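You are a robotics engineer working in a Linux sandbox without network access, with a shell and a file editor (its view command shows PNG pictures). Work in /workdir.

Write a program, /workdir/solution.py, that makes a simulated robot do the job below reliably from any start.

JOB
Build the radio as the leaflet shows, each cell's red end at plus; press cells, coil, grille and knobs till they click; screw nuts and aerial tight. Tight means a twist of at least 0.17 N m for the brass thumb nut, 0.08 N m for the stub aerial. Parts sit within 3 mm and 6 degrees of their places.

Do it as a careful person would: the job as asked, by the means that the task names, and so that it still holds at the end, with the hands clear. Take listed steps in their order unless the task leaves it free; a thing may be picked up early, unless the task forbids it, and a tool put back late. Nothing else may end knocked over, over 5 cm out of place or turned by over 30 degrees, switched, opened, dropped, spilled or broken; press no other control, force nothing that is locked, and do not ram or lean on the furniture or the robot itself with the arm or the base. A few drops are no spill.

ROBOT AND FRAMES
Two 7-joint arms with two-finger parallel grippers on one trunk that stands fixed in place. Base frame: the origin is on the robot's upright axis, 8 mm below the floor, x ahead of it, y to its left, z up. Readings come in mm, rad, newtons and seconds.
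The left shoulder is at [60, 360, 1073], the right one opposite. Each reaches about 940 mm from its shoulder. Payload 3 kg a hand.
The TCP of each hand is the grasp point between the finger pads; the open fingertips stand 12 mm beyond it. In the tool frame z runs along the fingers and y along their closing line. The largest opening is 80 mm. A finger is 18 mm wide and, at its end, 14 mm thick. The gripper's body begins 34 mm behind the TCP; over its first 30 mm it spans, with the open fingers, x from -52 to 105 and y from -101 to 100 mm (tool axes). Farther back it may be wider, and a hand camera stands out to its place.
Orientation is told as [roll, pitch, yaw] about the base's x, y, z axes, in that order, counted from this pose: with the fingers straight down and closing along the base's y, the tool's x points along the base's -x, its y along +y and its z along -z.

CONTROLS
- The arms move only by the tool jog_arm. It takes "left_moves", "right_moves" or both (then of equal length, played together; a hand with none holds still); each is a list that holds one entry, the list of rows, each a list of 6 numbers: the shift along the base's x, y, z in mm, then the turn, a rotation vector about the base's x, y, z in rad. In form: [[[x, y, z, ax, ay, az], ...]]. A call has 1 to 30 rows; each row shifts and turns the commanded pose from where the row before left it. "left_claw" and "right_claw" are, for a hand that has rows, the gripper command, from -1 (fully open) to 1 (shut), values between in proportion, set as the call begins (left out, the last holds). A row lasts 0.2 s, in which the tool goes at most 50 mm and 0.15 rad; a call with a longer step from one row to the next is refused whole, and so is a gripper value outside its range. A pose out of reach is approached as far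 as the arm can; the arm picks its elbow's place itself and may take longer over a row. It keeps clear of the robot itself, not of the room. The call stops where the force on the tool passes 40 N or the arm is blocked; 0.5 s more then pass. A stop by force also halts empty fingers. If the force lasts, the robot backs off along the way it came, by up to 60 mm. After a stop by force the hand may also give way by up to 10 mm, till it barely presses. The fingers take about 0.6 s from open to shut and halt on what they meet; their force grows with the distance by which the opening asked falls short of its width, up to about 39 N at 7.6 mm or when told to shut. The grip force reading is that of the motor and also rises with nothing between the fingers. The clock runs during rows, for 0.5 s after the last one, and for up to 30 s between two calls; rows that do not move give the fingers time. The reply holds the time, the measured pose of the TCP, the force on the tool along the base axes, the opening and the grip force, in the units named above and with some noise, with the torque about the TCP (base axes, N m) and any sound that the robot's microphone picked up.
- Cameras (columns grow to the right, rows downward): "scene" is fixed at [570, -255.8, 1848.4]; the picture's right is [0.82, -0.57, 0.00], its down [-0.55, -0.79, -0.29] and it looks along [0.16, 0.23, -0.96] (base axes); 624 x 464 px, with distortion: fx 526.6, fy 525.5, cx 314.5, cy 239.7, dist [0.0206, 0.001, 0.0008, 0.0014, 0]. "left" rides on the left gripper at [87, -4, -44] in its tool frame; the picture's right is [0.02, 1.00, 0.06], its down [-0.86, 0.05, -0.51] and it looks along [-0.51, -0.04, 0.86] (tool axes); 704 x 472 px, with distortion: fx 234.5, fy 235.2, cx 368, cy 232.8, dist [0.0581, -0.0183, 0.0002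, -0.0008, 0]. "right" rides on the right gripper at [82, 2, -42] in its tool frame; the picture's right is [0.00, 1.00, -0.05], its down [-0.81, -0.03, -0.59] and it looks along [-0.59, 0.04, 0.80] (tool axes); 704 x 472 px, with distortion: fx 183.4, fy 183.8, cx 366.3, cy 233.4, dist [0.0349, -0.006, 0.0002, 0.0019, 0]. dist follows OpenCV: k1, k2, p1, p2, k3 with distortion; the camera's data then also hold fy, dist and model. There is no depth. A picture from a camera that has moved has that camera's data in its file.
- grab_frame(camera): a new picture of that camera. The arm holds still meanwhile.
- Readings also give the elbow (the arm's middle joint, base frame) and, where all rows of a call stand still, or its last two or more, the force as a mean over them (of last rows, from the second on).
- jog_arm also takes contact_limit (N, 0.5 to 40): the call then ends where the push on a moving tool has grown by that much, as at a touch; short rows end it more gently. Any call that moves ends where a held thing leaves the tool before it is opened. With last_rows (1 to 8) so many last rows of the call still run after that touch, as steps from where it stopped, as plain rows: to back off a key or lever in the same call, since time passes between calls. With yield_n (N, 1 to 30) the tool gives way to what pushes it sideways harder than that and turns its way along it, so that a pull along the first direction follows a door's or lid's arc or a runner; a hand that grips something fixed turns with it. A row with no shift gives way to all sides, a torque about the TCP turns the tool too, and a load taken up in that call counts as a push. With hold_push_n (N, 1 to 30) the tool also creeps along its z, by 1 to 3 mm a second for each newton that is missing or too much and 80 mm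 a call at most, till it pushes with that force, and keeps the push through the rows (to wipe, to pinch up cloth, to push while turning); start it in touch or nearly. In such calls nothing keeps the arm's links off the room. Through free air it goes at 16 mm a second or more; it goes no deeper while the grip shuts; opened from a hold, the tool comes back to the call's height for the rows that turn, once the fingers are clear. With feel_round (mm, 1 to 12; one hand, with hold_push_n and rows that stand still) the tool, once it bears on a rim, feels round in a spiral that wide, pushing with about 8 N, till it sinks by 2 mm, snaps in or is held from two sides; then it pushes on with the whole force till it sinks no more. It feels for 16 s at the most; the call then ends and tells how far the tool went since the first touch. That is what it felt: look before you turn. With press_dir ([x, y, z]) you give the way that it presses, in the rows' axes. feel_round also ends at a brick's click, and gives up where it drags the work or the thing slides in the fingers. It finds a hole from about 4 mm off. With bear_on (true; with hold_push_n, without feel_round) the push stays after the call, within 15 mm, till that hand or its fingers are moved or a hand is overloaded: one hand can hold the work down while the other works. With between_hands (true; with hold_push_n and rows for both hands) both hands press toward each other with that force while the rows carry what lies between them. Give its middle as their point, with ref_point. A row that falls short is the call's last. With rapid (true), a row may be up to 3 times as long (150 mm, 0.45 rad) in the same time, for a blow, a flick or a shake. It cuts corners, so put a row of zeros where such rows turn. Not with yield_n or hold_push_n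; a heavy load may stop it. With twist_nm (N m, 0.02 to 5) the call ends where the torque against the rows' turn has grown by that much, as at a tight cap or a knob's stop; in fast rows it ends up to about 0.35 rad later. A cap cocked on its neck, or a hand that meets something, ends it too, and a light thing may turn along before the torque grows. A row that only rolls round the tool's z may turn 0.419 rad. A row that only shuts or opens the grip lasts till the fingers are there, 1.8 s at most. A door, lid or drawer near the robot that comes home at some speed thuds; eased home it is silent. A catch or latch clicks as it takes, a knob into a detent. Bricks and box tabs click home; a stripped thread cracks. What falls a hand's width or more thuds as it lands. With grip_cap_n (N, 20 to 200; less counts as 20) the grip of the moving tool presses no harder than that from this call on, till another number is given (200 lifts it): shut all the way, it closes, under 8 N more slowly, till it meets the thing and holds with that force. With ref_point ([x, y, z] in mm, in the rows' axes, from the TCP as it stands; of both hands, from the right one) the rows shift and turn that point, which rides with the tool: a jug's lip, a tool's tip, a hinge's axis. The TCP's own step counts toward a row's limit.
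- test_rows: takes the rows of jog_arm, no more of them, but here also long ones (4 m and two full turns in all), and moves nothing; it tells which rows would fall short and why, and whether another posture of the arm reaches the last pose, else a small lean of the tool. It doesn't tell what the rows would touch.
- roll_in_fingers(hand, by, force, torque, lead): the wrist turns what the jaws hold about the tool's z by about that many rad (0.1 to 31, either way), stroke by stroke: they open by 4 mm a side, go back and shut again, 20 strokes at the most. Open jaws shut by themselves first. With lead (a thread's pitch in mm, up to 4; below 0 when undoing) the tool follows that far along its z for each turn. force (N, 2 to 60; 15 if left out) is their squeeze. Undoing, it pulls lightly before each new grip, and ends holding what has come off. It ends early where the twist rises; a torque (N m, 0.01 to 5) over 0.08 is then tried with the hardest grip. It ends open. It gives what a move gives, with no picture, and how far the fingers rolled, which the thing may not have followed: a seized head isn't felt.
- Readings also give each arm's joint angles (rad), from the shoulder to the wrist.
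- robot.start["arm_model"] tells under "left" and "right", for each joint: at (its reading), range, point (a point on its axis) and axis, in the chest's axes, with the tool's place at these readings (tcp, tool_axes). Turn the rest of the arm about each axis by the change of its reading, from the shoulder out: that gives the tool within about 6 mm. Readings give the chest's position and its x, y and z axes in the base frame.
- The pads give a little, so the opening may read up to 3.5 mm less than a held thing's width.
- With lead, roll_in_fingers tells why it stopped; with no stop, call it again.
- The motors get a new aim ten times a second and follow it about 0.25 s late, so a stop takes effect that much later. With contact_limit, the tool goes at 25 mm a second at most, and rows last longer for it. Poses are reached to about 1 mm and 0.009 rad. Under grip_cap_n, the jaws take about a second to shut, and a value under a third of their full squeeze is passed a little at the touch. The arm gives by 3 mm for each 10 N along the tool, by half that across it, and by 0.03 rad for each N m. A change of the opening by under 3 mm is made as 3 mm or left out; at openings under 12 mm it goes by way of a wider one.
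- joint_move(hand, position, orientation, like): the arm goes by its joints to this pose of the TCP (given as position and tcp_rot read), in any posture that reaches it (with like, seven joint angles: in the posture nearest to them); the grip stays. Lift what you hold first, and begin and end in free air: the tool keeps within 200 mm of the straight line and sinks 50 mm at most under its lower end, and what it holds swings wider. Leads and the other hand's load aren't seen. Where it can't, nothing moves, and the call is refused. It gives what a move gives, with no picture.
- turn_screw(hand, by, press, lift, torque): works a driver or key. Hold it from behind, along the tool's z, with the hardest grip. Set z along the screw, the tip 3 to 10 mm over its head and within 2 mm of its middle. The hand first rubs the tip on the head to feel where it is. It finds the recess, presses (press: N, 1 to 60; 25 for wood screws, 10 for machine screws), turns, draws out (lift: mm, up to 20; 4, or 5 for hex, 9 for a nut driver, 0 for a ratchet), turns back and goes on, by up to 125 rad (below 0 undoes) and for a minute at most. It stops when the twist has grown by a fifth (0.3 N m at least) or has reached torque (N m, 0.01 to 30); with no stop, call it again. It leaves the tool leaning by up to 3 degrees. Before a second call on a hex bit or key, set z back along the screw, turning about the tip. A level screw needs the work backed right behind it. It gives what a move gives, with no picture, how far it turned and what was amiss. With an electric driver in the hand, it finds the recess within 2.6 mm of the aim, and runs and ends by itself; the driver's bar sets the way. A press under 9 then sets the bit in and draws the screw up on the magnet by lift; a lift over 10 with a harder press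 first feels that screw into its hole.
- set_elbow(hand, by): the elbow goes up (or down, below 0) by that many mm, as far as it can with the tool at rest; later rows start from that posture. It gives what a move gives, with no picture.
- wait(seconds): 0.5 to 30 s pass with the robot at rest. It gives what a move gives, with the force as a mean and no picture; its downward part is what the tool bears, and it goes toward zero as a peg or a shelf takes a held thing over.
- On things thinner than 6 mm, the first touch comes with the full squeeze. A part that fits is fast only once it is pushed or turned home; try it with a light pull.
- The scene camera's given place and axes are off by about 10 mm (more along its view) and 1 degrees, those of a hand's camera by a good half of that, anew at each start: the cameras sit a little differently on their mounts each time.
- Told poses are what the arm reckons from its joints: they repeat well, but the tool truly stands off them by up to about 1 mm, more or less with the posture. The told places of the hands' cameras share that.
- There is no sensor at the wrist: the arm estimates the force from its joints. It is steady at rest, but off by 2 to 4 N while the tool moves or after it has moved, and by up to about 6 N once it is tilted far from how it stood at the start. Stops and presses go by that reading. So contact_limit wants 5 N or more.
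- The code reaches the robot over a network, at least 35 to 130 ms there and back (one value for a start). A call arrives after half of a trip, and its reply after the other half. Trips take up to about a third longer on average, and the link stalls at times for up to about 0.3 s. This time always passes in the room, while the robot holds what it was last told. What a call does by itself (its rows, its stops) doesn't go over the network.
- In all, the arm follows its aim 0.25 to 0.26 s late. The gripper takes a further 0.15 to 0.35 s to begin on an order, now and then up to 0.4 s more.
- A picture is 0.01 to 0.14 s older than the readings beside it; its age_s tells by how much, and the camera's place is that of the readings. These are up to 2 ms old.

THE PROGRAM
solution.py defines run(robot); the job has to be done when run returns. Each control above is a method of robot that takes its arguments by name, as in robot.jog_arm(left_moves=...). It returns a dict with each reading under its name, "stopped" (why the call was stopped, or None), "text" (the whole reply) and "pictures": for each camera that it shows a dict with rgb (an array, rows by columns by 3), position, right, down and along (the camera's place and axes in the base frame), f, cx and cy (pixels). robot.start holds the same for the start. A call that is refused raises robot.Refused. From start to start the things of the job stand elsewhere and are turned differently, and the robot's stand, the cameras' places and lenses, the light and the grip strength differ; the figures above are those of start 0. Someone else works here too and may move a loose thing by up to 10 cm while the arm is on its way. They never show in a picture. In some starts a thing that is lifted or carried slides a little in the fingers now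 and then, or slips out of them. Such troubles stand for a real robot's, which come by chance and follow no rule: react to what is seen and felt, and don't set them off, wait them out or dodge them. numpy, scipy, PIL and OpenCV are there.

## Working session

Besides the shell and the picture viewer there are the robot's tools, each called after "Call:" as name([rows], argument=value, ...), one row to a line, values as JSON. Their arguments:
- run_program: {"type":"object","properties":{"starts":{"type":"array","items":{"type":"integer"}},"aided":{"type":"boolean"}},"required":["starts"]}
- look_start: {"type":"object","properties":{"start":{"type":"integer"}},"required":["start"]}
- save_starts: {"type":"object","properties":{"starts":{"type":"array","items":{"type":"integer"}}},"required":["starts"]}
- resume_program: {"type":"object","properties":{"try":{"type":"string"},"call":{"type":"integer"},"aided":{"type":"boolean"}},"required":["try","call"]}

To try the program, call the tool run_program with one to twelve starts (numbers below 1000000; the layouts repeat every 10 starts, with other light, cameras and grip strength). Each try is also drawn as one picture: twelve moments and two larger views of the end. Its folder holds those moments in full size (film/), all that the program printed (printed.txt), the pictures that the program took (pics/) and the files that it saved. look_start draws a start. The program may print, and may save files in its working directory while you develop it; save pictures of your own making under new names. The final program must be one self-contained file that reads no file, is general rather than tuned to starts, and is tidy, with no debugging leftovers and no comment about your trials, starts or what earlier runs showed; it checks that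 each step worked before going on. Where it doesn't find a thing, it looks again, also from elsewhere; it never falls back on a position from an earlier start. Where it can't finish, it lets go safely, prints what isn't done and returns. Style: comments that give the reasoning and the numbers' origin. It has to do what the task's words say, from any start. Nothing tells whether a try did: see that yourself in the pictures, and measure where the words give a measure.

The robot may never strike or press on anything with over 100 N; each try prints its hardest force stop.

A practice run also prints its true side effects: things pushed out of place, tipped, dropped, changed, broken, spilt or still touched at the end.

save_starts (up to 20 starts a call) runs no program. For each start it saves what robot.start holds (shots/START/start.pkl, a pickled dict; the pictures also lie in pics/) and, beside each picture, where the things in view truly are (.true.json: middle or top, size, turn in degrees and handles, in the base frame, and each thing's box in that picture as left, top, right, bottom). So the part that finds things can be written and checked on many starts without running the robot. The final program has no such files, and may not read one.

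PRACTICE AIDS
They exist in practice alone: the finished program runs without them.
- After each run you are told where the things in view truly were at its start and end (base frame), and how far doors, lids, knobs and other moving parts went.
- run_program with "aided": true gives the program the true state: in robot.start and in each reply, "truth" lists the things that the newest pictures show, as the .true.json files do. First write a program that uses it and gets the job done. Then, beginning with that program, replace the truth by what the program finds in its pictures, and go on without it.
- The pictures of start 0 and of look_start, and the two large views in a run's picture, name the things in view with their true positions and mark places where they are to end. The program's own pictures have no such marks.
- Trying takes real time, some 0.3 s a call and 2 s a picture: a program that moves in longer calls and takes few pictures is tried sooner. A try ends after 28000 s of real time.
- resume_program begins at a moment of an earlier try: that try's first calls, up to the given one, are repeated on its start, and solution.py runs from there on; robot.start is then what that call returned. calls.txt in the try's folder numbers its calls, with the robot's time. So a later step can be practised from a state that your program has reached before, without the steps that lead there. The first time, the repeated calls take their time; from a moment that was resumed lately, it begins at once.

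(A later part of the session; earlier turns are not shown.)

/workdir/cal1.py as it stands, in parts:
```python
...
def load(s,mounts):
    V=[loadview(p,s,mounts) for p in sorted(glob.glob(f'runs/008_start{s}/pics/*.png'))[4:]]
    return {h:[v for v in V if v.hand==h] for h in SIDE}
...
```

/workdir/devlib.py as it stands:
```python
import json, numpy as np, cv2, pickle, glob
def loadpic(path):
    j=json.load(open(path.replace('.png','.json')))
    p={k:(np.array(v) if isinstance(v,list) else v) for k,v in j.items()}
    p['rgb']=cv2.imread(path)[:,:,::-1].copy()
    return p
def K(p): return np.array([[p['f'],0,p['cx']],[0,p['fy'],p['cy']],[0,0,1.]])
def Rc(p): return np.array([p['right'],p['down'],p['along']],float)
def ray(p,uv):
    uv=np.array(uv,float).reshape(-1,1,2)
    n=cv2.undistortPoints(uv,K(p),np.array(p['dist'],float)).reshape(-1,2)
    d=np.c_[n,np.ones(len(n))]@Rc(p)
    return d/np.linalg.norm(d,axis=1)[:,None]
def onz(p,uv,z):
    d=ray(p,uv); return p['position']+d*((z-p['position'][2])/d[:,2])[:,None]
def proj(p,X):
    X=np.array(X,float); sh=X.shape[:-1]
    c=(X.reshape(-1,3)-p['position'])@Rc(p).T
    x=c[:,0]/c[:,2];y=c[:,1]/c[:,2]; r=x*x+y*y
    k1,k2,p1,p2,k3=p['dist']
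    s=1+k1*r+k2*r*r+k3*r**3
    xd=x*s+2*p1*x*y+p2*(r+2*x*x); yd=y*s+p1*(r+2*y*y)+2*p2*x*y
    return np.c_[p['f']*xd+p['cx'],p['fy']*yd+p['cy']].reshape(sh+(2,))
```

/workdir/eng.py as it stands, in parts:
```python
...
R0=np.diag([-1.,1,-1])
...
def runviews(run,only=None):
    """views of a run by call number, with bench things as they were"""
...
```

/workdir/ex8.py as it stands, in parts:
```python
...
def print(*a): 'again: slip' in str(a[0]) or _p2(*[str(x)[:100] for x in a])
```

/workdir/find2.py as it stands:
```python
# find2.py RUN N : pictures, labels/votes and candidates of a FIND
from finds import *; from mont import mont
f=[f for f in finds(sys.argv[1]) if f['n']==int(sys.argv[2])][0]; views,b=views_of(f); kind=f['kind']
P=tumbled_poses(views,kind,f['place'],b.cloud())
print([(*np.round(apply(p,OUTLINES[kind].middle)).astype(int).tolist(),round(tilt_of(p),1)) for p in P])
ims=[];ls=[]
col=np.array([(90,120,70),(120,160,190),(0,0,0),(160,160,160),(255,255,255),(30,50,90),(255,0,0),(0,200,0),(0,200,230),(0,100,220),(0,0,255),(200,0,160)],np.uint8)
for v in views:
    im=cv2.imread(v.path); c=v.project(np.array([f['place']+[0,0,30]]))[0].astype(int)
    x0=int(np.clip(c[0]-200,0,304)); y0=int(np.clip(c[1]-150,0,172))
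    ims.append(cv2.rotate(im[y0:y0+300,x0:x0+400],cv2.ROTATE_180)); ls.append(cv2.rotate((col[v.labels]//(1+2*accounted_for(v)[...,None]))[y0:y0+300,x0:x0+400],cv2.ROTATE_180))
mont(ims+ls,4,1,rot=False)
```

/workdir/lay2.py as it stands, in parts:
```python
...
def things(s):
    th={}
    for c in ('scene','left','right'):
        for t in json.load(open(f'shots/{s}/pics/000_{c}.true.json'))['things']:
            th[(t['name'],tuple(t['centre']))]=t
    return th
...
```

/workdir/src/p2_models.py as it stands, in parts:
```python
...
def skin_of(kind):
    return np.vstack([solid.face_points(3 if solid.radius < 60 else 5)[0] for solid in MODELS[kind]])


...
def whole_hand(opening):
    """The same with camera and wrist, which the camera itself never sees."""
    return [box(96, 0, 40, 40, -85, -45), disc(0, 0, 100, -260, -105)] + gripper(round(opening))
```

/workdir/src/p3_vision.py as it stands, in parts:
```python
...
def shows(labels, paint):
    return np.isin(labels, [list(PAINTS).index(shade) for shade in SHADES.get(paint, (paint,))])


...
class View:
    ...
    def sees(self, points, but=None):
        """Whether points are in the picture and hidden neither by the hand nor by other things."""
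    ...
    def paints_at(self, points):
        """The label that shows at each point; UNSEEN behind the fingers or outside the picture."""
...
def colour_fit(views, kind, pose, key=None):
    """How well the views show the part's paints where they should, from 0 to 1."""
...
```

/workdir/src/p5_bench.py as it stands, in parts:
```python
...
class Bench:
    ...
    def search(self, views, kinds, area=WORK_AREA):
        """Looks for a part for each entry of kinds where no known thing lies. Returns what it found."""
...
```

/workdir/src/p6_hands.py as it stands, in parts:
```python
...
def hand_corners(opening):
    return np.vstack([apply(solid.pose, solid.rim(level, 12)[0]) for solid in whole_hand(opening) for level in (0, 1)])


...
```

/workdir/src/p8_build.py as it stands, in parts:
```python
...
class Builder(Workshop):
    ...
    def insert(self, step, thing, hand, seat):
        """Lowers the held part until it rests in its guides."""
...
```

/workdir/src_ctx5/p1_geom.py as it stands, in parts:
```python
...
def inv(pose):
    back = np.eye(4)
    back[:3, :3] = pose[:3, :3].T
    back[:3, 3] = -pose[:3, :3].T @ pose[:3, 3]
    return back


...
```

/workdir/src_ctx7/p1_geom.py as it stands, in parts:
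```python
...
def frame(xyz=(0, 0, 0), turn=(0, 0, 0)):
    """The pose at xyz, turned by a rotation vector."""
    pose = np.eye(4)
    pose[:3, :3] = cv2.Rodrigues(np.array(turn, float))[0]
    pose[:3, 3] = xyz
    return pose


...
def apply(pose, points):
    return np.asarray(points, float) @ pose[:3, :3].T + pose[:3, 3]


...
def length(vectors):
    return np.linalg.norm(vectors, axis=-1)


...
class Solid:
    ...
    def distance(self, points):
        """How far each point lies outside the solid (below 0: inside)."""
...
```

```bash
cd /workdir && timeout 200 python3 find2.py 034_start1306 804; sed -n '1,/^def colour_fit/p' src/p3_vision.py | sed -n '1,135p'
```

```text
[(649, -90, 763, 0.3), (649, -90, 768, 0.3), (649, -84, 768, 0.6), (649, -84, 768, 0.6), (649, -74, 768, 0.9), (638, -79, 773, 0.6), (649, -79, 768, 0.6), (649, -90, 773, 0.6), (649, -90, 773, 0.6), (649, -90, 773, 0.6), (649, -84, 773, 0.9), (649, -84, 773, 0.6), (649, -79, 768, 0.6), (649, -90, 773, 0.6), (649, -100, 773, 0.6), (649, -79, 773, 0.9), (649, -74, 773, 0.9), (649, -79, 763, 1.1), (617, -111, 747, 2.0), (649, -95, 768, 0.3), (649, -79, 768, 1.1), (548, -121, 768, 1.1), (644, -90, 768, 0.3), (649, -90, 773, 0.6), (644, -90, 757, 0.0), (644, -90, 763, 0.0), (644, -90, 757, 0.0), (644, -90, 757, 0.0), (628, -105, 757, 3.1), (628, -111, 757, 3.1), (628, -100, 757, 3.1), (628, -100, 757, 3.1)]


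# ---------------------------------------------------------------- pictures


def edge_floor(brightness):
    """The change per pixel that an edge must pass: the grain plus the streaks of the bench."""
    return 2 + 0.03 * brightness


# Colours as logarithms against the bench's own, which cancels light and colour cast: the mean
# and the spread of (brightness, red less green, blue less green), measured on the parts.
PAINTS = {
    "bench": ((-0.05, 0.0, 0.0), (0.3, 0.07, 0.045)),
    "scuff": ((0.17, 0.17, -0.03), (0.15, 0.06, 0.06)),
    "black": ((-1.0, 0.15, 0.1), (0.5, 0.07, 0.07)),
    "steel": ((0.1, 0.17, 0.12), (0.22, 0.06, 0.06)),
    "pale": ((0.7, 0.22, 0.03), (0.18, 0.06, 0.1)),
    "brown": ((-0.7, 0.36, 0.04), (0.45, 0.07, 0.06)),
    "blue": ((-0.25, -0.15, 0.63), (0.3, 0.2, 0.17)),
    "green": ((-0.35, -0.42, -0.22), (0.3, 0.18, 0.08)),
    "brass": ((-0.1, 0.33, -0.4), (0.45, 0.09, 0.13)),
    "copper": ((-0.45, 0.65, -0.28), (0.4, 0.16, 0.15)),
    "red": ((-0.2, 1.1, 0.03), (0.4, 0.25, 0.18)),
    "purple": ((0.08, 0.4, 0.62), (0.4, 0.13, 0.18)),
}
# Colours that pass for one paint in the light and for another in the shade.
SHADES = {"cream": ("pale", "scuff"), "whitish": ("pale", "steel", "scuff"), "grey": ("steel", "black", "brown"),
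          "orange": ("red", "copper"), "drab": ("pale", "steel", "black", "brown")}
UNSEEN = 255


def shows(labels, paint):
    return np.isin(labels, [list(PAINTS).index(shade) for shade in SHADES.get(paint, (paint,))])


class Lens:
    """What has been learnt about one hand's camera."""

    def __init__(self):
        self.mount = np.eye(4)  # the true camera in the told camera's axes
        self.bias = np.zeros(3)  # how far this arm's readings lie from the mean of both arms'
        self.bench_colour = None


class View:
    """A picture of a hand's camera, with the places of camera and tool."""

    def __init__(self, picture, lens, tool, opening):
        self.lens, self.tool = lens, tool
        told = frame(picture["position"] - lens.bias)
        axes = np.array([picture["right"], picture["down"], picture["along"]], float)
        told[:3, :3] = Rotation.from_matrix(axes.T).as_matrix()
        self.on_tool = inv(tool) @ told
        self.focal = np.array([picture["f"], picture.get("fy", picture["f"])])
        self.centre = np.array([picture["cx"], picture["cy"]])
        self.dist = np.array(picture.get("dist", np.zeros(5)), float)
        self.image = cv2.GaussianBlur(picture["rgb"].astype(np.float32), (0, 0), 0.6)
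        self.shape = np.array(self.image.shape[1::-1])
        self.hand_solids = gripper(round(opening))
        self.others = []  # (key, solids, pose) of the things known to stand in the picture

    @property
    def camera(self):
        return self.tool @ self.on_tool @ self.lens.mount

    def pixels(self, points):
        """Where points, given in the camera's axes, show."""
        depth = np.maximum(points[..., 2], 1.0)
        x, y = np.clip(points[..., 0] / depth, -2.6, 2.6), np.clip(points[..., 1] / depth, -1.9, 1.9)
        k1, k2, p1, p2, k3 = self.dist
        r = x * x + y * y
        stretch = 1 + r * (k1 + r * (k2 + r * k3))
        bent = np.stack([x * stretch + 2 * p1 * x * y + p2 * (r + 2 * x * x),
                         y * stretch + 2 * p2 * x * y + p1 * (r + 2 * y * y)], -1)
        return bent * self.focal + self.centre

    def project(self, points):
        return self.pixels(apply(inv(self.camera), points))

    def in_picture(self, points):
        local = apply(inv(self.camera), points)
        pixels = self.pixels(local)
        # The lens formula folds back beyond about 60 degrees off the axis (tangent 1.7).
        return pixels, (length(local[:, :2]) < 1.7 * local[:, 2]) & np.all((pixels > 6) & (pixels < self.shape - 7), 1)

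    def sees(self, points, but=None):
        """Whether points are in the picture and hidden neither by the hand nor by other things."""
        seen = self.in_picture(points)[1]
        # Margins: the hand's outline is rough; an edge close to another thing's is unsafe.
        for solids, pose, margin in [(self.hand_solids, self.tool, 1.5)] + [
                (solids, pose, 0.5) for key, solids, pose in self.others if key is not but]:
            back = inv(pose)
            seen[seen] = ~hidden(solids, apply(back, self.camera[:3, 3]), apply(back, points[seen]), margin)
        return seen

    def measures(self):
        """Brightness, red less green and blue less green of each pixel, as in PAINTS."""
        red, green, blue = np.log((self.image + 8) / (self.lens.bench_colour + 8)).transpose(2, 0, 1)
        return (red + green + blue) / 3, red - green, blue - green

    def labels(self):
        """The likeliest paint of each pixel."""
        measures = self.measures()
        costs = [sum(((measure - m) / s) ** 2 / 2 + float(np.log(s)) for measure, m, s in zip(measures, *paint))
                 for paint in PAINTS.values()]
        return np.argmin(costs, 0).astype(np.uint8)

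    def paints_at(self, points):
        """The label that shows at each point; UNSEEN behind the fingers or outside the picture."""
        pixels, seen = self.in_picture(points)
        back = inv(self.tool)
        seen[seen] = ~hidden(self.hand_solids, apply(back, self.camera[:3, 3]), apply(back, points[seen]), 1.5)
        columns, rows = np.round(pixels[seen]).astype(int).T
        labels = np.full(len(points), UNSEEN, np.uint8)
        labels[seen] = self.labels[rows, columns]
        return labels

    def edge_maps(self):
        """For 8 directions, how clearly an edge runs across it within a pixel of each place."""
        smooth = cv2.GaussianBlur(self.image, (0, 0), 0.6)
        dx, dy = (cv2.Sobel(smooth, cv2.CV_32F, *order) / 8 for order in ((1, 0), (0, 1)))
        xx, xy, yy = (np.einsum("ijk,ijk->ij", a, b) for a, b in ((dx, dx), (dx, dy), (dy, dy)))
        total = xx + yy + edge_floor(length(cv2.blur(smooth, (7, 7)))) ** 2
        maps = []
        for angle in np.arange(8) * np.pi / 8:
            c, s = float(np.cos(angle)), float(np.sin(angle))
            clear = ((c * c * xx + 2 * c * s * xy + s * s * yy) / total) ** 2
            maps.append(cv2.GaussianBlur((255 * clear).astype(np.uint8), (0, 0), 0.8))
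        return np.array(maps)

    def sample(self, pixels, image=None):
        image = self.image if image is None else image
```

View /workdir/v/a.png

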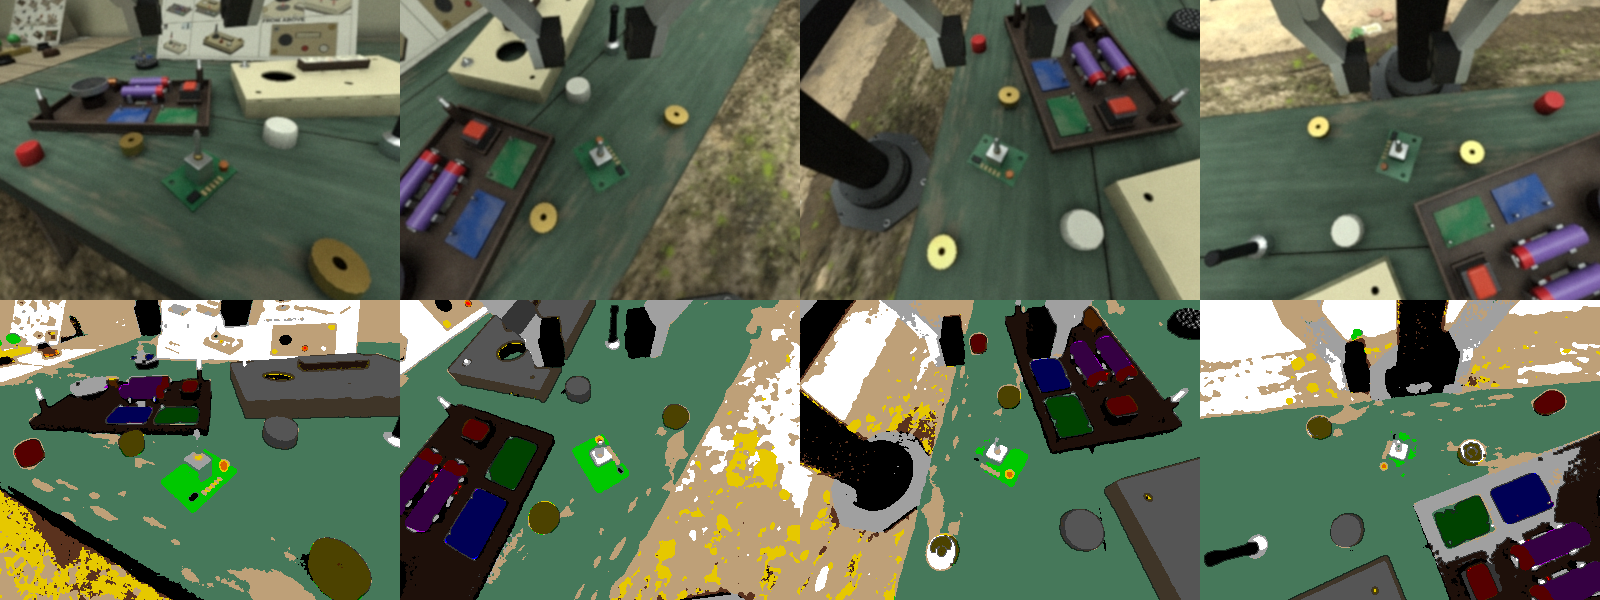

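```bash
cd /workdir && cat > met1.py <<'E'
# met1.py RUN.. : for each 'fingers met something', what the model has nearest to the hand at the stop
from eng import *; import sys,pickle
for run in sys.argv[1:]:
  for d in sorted(glob.glob(f'/workdir/runs/{run}*')):
    L=open(d+'/log.txt').read().split('\n'); views=sorted(int(p[-8:-4]) for p in glob.glob(d+'/view*.pkl'))
    for i,l in enumerate(L):
        if 'met something' in l:
            c=L[i-1]; n=int(c.split()[0]); m=re.search(r'\] (\[[^\]]*\]) rpy (\[[^\]]*\]) F (\[[^\]]*\]) op ([\d.]+)',c)
            p,r,F,op=[eval(x) for x in m.groups()]; mv=eval(re.search(r'\dr (\[[^\]]*\])',c)[1])
            pm=re.search(r'\] (\[[^\]]*\]) rpy',L[i-2]); z0=eval(pm[1])[2]
            v=pickle.load(open(d+'/view%04d.pkl'%max(k for k in views if k<n),'rb'))
            T=frame(np.array(p)-v['bias']); T[:3,:3]=Rotation.from_euler('xyz',r).as_matrix()@R0
            out=[]
            for kind,pose,f,h in v['things']:
                P=apply(inv(T),apply(pose,skin_of(kind)))
                D=np.min([s.distance(P) for s in whole_hand(op)],0); j=D.argmin()
                if D[j]<12: out.append((round(D[j],1),kind,P[j].round().astype(int).tolist(),skin_of(kind)[j].round().astype(int).tolist()))
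            print(d[-13:],n,l.split()[-2:],'short %.0f'%(p[2]-z0-mv[2]),'op',op,'tip %.0f'%(apply(T,hand_corners(round(op)))[:,2].min()-v['level']),sorted(out)[:2])
E
timeout 200 python3 met1.py 029 03 | cut -c1-200
```

```text
029_start1207 431 ['the', 'choke.'] short 43 op 36.3 tip 49 [(np.float64(0.1), 'back', [6, -33, 11], [102, 49, 55])]
029_start1207 475 ['the', 'choke.'] short 29 op 36.3 tip 38 [(np.float64(0.6), 'back', [6, -33, 12], [98, 50, 41])]
029_start1207 507 ['the', 'choke.'] short 30 op 36.3 tip 38 [(np.float64(-0.2), 'back', [9, -32, 12], [99, 51, 43])]
029_start1207 540 ['the', 'choke.'] short 29 op 36.1 tip 37 [(np.float64(1.2), 'back', [8, -34, 12], [98, 50, 41])]
030_start1200 1367 ['the', 'aerial.'] short 15 op 79.7 tip 15 [(np.float64(1.0), 'front', [-10, -54, 10], [7, 70, 7]), (np.float64(5.8), 'back', [-9, -54, 18], [8, 68, 15])]
034_start1301 459 ['blue', 'board.'] short 30 op 17.9 tip 34 [(np.float64(1.0), 'blue board', [-10, -13, 13], [24, -12, 7])]
034_start1301 493 ['blue', 'board.'] short 31 op 17.9 tip 34 [(np.float64(0.6), 'blue board', [-9, -13, 13], [24, -12, 7])]
034_start1301 524 ['blue', 'board.'] short 19 op 17.9 tip 22 [(np.float64(0.5), 'blue board', [-9, -9, 12], [9, -6, 20]), (np.float64(8.5), 'red knob', [-8, -29, 19], [9, -4, 16])]
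034_start1301 555 ['blue', 'board.'] short 31 op 17.9 tip 34 [(np.float64(0.6), 'blue board', [-9, -9, 13], [24, -10, 7])]
034_start1301 589 ['blue', 'board.'] short 32 op 17.9 tip 34 [(np.float64(1.4), 'blue board', [8, 11, 13], [24, -10, 7])]
034_start1301 620 ['blue', 'board.'] short 20 op 17.9 tip 22 [(np.float64(2.4), 'blue board', [-8, 7, 13], [9, 6, 20]), (np.float64(7.0), 'red knob', [-6, -28, 18], [8, -5, 18])]
034_start1301 651 ['blue', 'board.'] short 33 op 17.9 tip 35 [(np.float64(0.8), 'blue board', [-8, -11, 13], [24, -10, 7])]
034_start1301 685 ['blue', 'board.'] short 32 op 17.9 tip 34 [(np.float64(1.0), 'blue board', [9, 12, 13], [24, -12, 7])]
034_start1301 716 ['blue', 'board.'] short 20 op 17.9 tip 22 [(np.float64(1.3), 'blue board', [-8, -8, 13], [9, -6, 20]), (np.float64(8.0), 'red knob', [-1, -28, 19], [10, -1, 16])]
034_start1301 747 ['blue', 'board.'] short 31 op 17.9 tip 35 [(np.float64(0.6), 'blue board', [-8, -12, 13], [24, -12, 7])]
034_start1301 781 ['blue', 'board.'] short 33 op 17.9 tip 35 [(np.float64(1.4), 'blue board', [7, 13, 13], [24, -12, 7])]
034_start1306 537 ['green', 'board.'] short 25 op 29.6 tip 30 [(np.float64(3.0), 'green board', [-3, -27, 15], [27, 18, 2])]
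034_start1306 605 ['green', 'board.'] short 26 op 29.6 tip 32 [(np.float64(2.6), 'green board', [-3, 26, 15], [-27, 18, 2])]
034_start1306 636 ['green', 'board.'] short 29 op 29.6 tip 42 [(np.float64(1.2), 'green board', [-10, -27, 13], [27, 18, 0])]
034_start1306 704 ['green', 'board.'] short 29 op 29.6 tip 32 [(np.float64(2.8), 'green board', [-2, 25, 15], [-27, 18, 2])]
034_start1308 622 ['green', 'board.'] short 5 op 29.7 tip 16 [(np.float64(4.7), 'green board', [-8, 10, 11], [6, 9, 17])]
034_start1308 666 ['green', 'board.'] short 6 op 29.5 tip 19 [(np.float64(5.0), 'green board', [-6, 10, 12], [-9, 6, 17]), (np.float64(10.6), 'back', [-7, 31, 23], [36, -37, 7])]
034_start1308 896 ['green', 'board.'] short 4 op 30.2 tip 16 [(np.float64(4.8), 'green board', [-6, -10, 8], [6, -9, 20])]
034_start1308 985 ['green', 'board.'] short 40 op 30.2 tip 50 [(np.float64(10.6), 'green board', [3, 5, 14], [0, 3, 49])]
```

```bash
cd /workdir && sed -n '/^def painted_points/,/^def examine(/p' src/p3_vision.py | sed -n '1,200p' | grep -n '' | sed -n '/def colour_fit/,$p' | cut -d: -f2-; cat mc1.py; cat > /tmp/b.py <<'E'
import sys; sys.path.insert(0,'/workdir')
from eng import *
for run in ['028_start1200','028_start1203','028_start1205','028_start1207','034_start1305','034_start1306','034_start1308']:
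    V=runviews(run); out=[]
    for n,v in V.items():
        if not v.things: continue
        c=next((t for t in v.things if t.kind=='front' and t.fitted),v.things[0])
        if any(t.kind=='front' and not t.fitted and length(t.place-v.things[0].place)<100 for t in v.things): continue
        sk=apply(c.pose,skin_of(c.kind))[::7]
        if v.sees(sk,c).mean()<0.3: continue
        out.append((round(colour_fit([v],c.kind,c.pose,c),2),n,c.kind[0]))
    out.sort(); print(run,len(out),[(float(a),b,c) for a,b,c in out[:8]],np.median([o[0] for o in out]))
E
timeout 550 python3 -u /tmp/b.py
```

```text
def colour_fit(views, kind, pose, key=None):
    """How well the views show the part's paints where they should, from 0 to 1."""
    hits = {paint: [] for paint in painted_points(kind)}
    for view in views:
        for paint, points in paints_facing(kind, apply(inv(pose), view.camera[:3, 3])):
            points = apply(pose, points)
            hits[paint].extend(shows(view.paints_at(points[view.sees(points, key)]), paint))
    # Each paint counts alike, unless hardly any of it is in sight.
    weights = [len(row) / (len(row) + 10) for row in hits.values()]
    share = np.dot(weights, [sum(row) / (len(row) + 1) for row in hits.values()]) / (sum(weights) + 1e-3)
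    # Deep in the hand's shadow colours tell little, so clear edges alone may confirm a known thing.
    return max(float(share), 0.35 if key else 0)


def examine(views, kind, pose, reach, key=None, flips=False):
# grip availability for synthetic resting poses near the radio
from eng import *; import sys,time,pickle
from multiprocessing import Pool
def rest(B,kind,pose):
    pose=raised(pose,B.bench.level+75-heights_of(kind,pose).min()); cloud=B.bench.cloud()
    while True:
        c=min(clearance(MODELS[kind],pose,cloud),heights_of(kind,pose).min()-B.bench.level)
        if c<0.3: return pose
        pose=raised(pose,-c)
def one(seed):
    rng=np.random.default_rng(seed); S=sorted(glob.glob('runs/028_*/snap*.pkl')); s=S[rng.integers(len(S))]
    B=snapB(s.split('/')[1],int(s[-8:-4])); b=B.bench; step=B.todo[0]; kind=step.kind
    if kind=='front' or not b.loose(kind) or len(sys.argv)>2 and kind not in sys.argv[2:]: return
    if B.reach_cost(B.back.pose,0)==np.inf: return
    t=b.loose(kind)[0]; b.things.remove(t); B.home[kind]=t.pose
    seat=(B.back.pose@step.seat)[:3,3]; cloud=b.cloud()
    for _ in range(30):
        xy=t.place+(seat-t.place)*rng.random()+rng.normal(0,25,3)
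        tilt=0 if kind in REST else rng.choice([0,{'aerial':1.65,'speaker':.9,'red knob':1.69,'white knob':1.69,'blue board':1.9,'green board':1.9,'grille':np.pi}.get(kind,np.pi/2),np.pi if kind in SQUAT else 0],p=[.3,.55,.15])
        pose=rest(B,kind,flat(*xy,rng.uniform(0,6.28))@frame(turn=(tilt,0,0)))
        h=heights_of(kind,pose).min()-b.level
        if min(abs(h-np.array([0,FLOOR,LID])))>1: continue
        if h>40 and gap('front',B.back.pose,apply(pose,OUTLINES[kind].middle)[None])[0]>-2 or h>40 and B.cover is B.back: continue
        if rng.random()<.5:  # slides till it touches
            way=unit(np.r_[(seat-t.place)[:2],0])
            for _ in range(20):
                if clearance(MODELS[kind],raised(frame(2*way)@pose,1),cloud)<0.3: break
                pose=frame(2*way)@pose
            if h>40 and gap('front',B.back.pose,apply(pose,OUTLINES[kind].middle)[None])[0]>-2: continue
        break
    else: return
    t=Thing(kind,pose); b.things.append(t)
    if not b.is_tumbled(t) and B.plan(step,t)[0]: return seed,kind,'direct',0,None
    res=[]; B.take=lambda t,g: res.append('rough' if g.stance is not UPRIGHT else 'ok'); B.set_down=B.turn_over=lambda *a:0; t0=time.time()
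    try: B.shift(t,B.serving_grips(t,B.back.pose))
    except Trouble: res.append('NOPLACE' if B.handling_grips(t,square_pinches)+B.handling_grips(t,rough_pinches) else 'NOGRIP')
    return seed,kind,res[0],time.time()-t0,(np.round(apply(inv(B.back.pose)@pose,OUTLINES[kind].middle)).astype(int).tolist(),np.round(pose[:2,3]).tolist(),round(float(tilt),1))
if __name__=='__main__':
    with Pool(2) as p: R=[r for r in p.map(one,range(int(sys.argv[1])),1) if r]
    for k in sorted({r[1] for r in R}): print(k,dict(collections.Counter(r[2] for r in R if r[1]==k)))
    for r in [r for r in R if r[2][0]=='N'][:25]: print(r[:3],*r[4])
    print('time',max(r[3] for r in R))
028_start1200 46 [(0.35, 554, 'f'), (0.36, 214, 'b'), (0.73, 211, 'b'), (0.73, 327, 'b'), (0.74, 320, 'b'), (0.77, 159, 'b'), (0.79, 285, 'b'), (0.79, 324, 'b')] 0.915
028_start1203 83 [(0.35, 55, 'b'), (0.35, 203, 'b'), (0.5, 65, 'b'), (0.55, 76, 'b'), (0.56, 122, 'b'), (0.56, 673, 'f'), (0.66, 444, 'b'), (0.67, 451, 'b')] 0.87
028_start1205 51 [(0.58, 72, 'b'), (0.61, 323, 'b'), (0.67, 348, 'b'), (0.74, 130, 'b'), (0.74, 198, 'b'), (0.76, 351, 'b'), (0.77, 220, 'b'), (0.78, 179, 'b')] 0.88
028_start1207 53 [(0.69, 84, 'b'), (0.73, 133, 'b'), (0.74, 63, 'b'), (0.78, 369, 'b'), (0.82, 54, 'b'), (0.82, 203, 'b'), (0.82, 238, 'b'), (0.82, 262, 'b')] 0.9
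034_start1305 231 [(0.42, 940, 'b'), (0.43, 982, 'b'), (0.49, 755, 'b'), (0.53, 968, 'b'), (0.53, 974, 'b'), (0.55, 985, 'b'), (0.6, 979, 'b'), (0.75, 886, 'b')] 0.89
034_start1306 252 [(0.35, 1517, 'f'), (0.36, 1096, 'b'), (0.46, 1108, 'b'), (0.46, 1111, 'b'), (0.48, 595, 'b'), (0.48, 694, 'b'), (0.51, 105, 'b'), (0.53, 524, 'b')] 0.82
034_start1308 298 [(0.35, 616, 'b'), (0.35, 619, 'b'), (0.35, 626, 'b'), (0.35, 629, 'b'), (0.35, 632, 'b'), (0.35, 636, 'b'), (0.35, 639, 'b'), (0.35, 642, 'b')] 0.755
```

```bash
cd /workdir && cat > /tmp/b.py <<'E'
import sys; sys.path.insert(0,'/workdir')
from eng import *
from multiprocessing import Pool
def one(run):
    V=runviews(run); out=[]
    for n,v in V.items():
        if not v.things: continue
        c=next((t for t in v.things if t.kind=='front' and t.fitted),v.things[0])
        if any(t.kind=='front' and not t.fitted and length(t.place-v.things[0].place)<100 for t in v.things): continue
        sk=apply(c.pose,skin_of(c.kind))[::7]; s=v.sees(sk,c)
        if s.mean()<0.1: continue
        out.append((round(shows(v.paints_at(sk[s]),'bench').mean(),2),n,c.kind[0]))
    out.sort(reverse=True); return run,len(out),[(float(a),b,c) for a,b,c in out[:5]],np.median([o[0] for o in out]),[float(o[0]) for o in out if 625<o[1]<643 and '1308' in run]
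with Pool(2) as p:
  for r in p.map(one,[d.split('/')[1] for d in sorted(glob.glob('runs/028*'))]+['034_start1306','034_start1308'],1): print(*r)
E
timeout 550 python3 -u /tmp/b.py
```

```text
028_start1200 58 [(0.08, 260, 'b'), (0.05, 211, 'b'), (0.04, 324, 'b'), (0.04, 200, 'b'), (0.04, 187, 'b')] 0.01 []
028_start1201 77 [(0.04, 209, 'b'), (0.04, 69, 'b'), (0.03, 189, 'b'), (0.02, 259, 'b'), (0.02, 250, 'b')] 0.0 []
028_start1202 80 [(0.05, 280, 'b'), (0.04, 335, 'b'), (0.04, 284, 'b'), (0.04, 261, 'b'), (0.04, 131, 'b')] 0.01 []
028_start1203 102 [(0.22, 192, 'b'), (0.16, 183, 'b'), (0.16, 180, 'b'), (0.14, 203, 'b'), (0.1, 429, 'b')] 0.02 []
028_start1204 101 [(0.1, 351, 'b'), (0.07, 380, 'b'), (0.07, 341, 'b'), (0.06, 494, 'b'), (0.06, 357, 'b')] 0.01 []
028_start1205 71 [(0.16, 153, 'b'), (0.08, 182, 'b'), (0.07, 323, 'b'), (0.05, 299, 'b'), (0.05, 201, 'b')] 0.01 []
028_start1206 65 [(0.09, 349, 'b'), (0.06, 193, 'b'), (0.05, 589, 'f'), (0.05, 392, 'f'), (0.05, 277, 'b')] 0.01 []
028_start1207 70 [(0.03, 409, 'b'), (0.03, 327, 'b'), (0.03, 275, 'b'), (0.03, 191, 'b'), (0.03, 130, 'b')] 0.005 []
028_start1208 58 [(0.08, 203, 'b'), (0.06, 224, 'b'), (0.04, 272, 'b'), (0.04, 200, 'b'), (0.03, 220, 'b')] 0.0 []
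028_start1209 68 [(0.03, 113, 'b'), (0.02, 353, 'b'), (0.02, 255, 'b'), (0.02, 239, 'b'), (0.02, 236, 'b')] 0.01 []
028_start1216 62 [(0.05, 284, 'b'), (0.04, 157, 'b'), (0.03, 183, 'b'), (0.02, 418, 'f'), (0.02, 361, 'b')] 0.0 []
028_start1219 72 [(0.07, 121, 'b'), (0.04, 335, 'b'), (0.04, 315, 'b'), (0.04, 309, 'b'), (0.04, 298, 'b')] 0.01 []
034_start1306 296 [(0.1, 478, 'b'), (0.08, 1118, 'b'), (0.08, 676, 'b'), (0.07, 1068, 'b'), (0.07, 887, 'b')] 0.02 []
034_start1308 320 [(0.93, 642, 'b'), (0.92, 632, 'b'), (0.89, 639, 'b'), (0.89, 636, 'b'), (0.85, 629, 'b')] 0.04 [0.93, 0.92, 0.89, 0.89, 0.85, 0.84]
```

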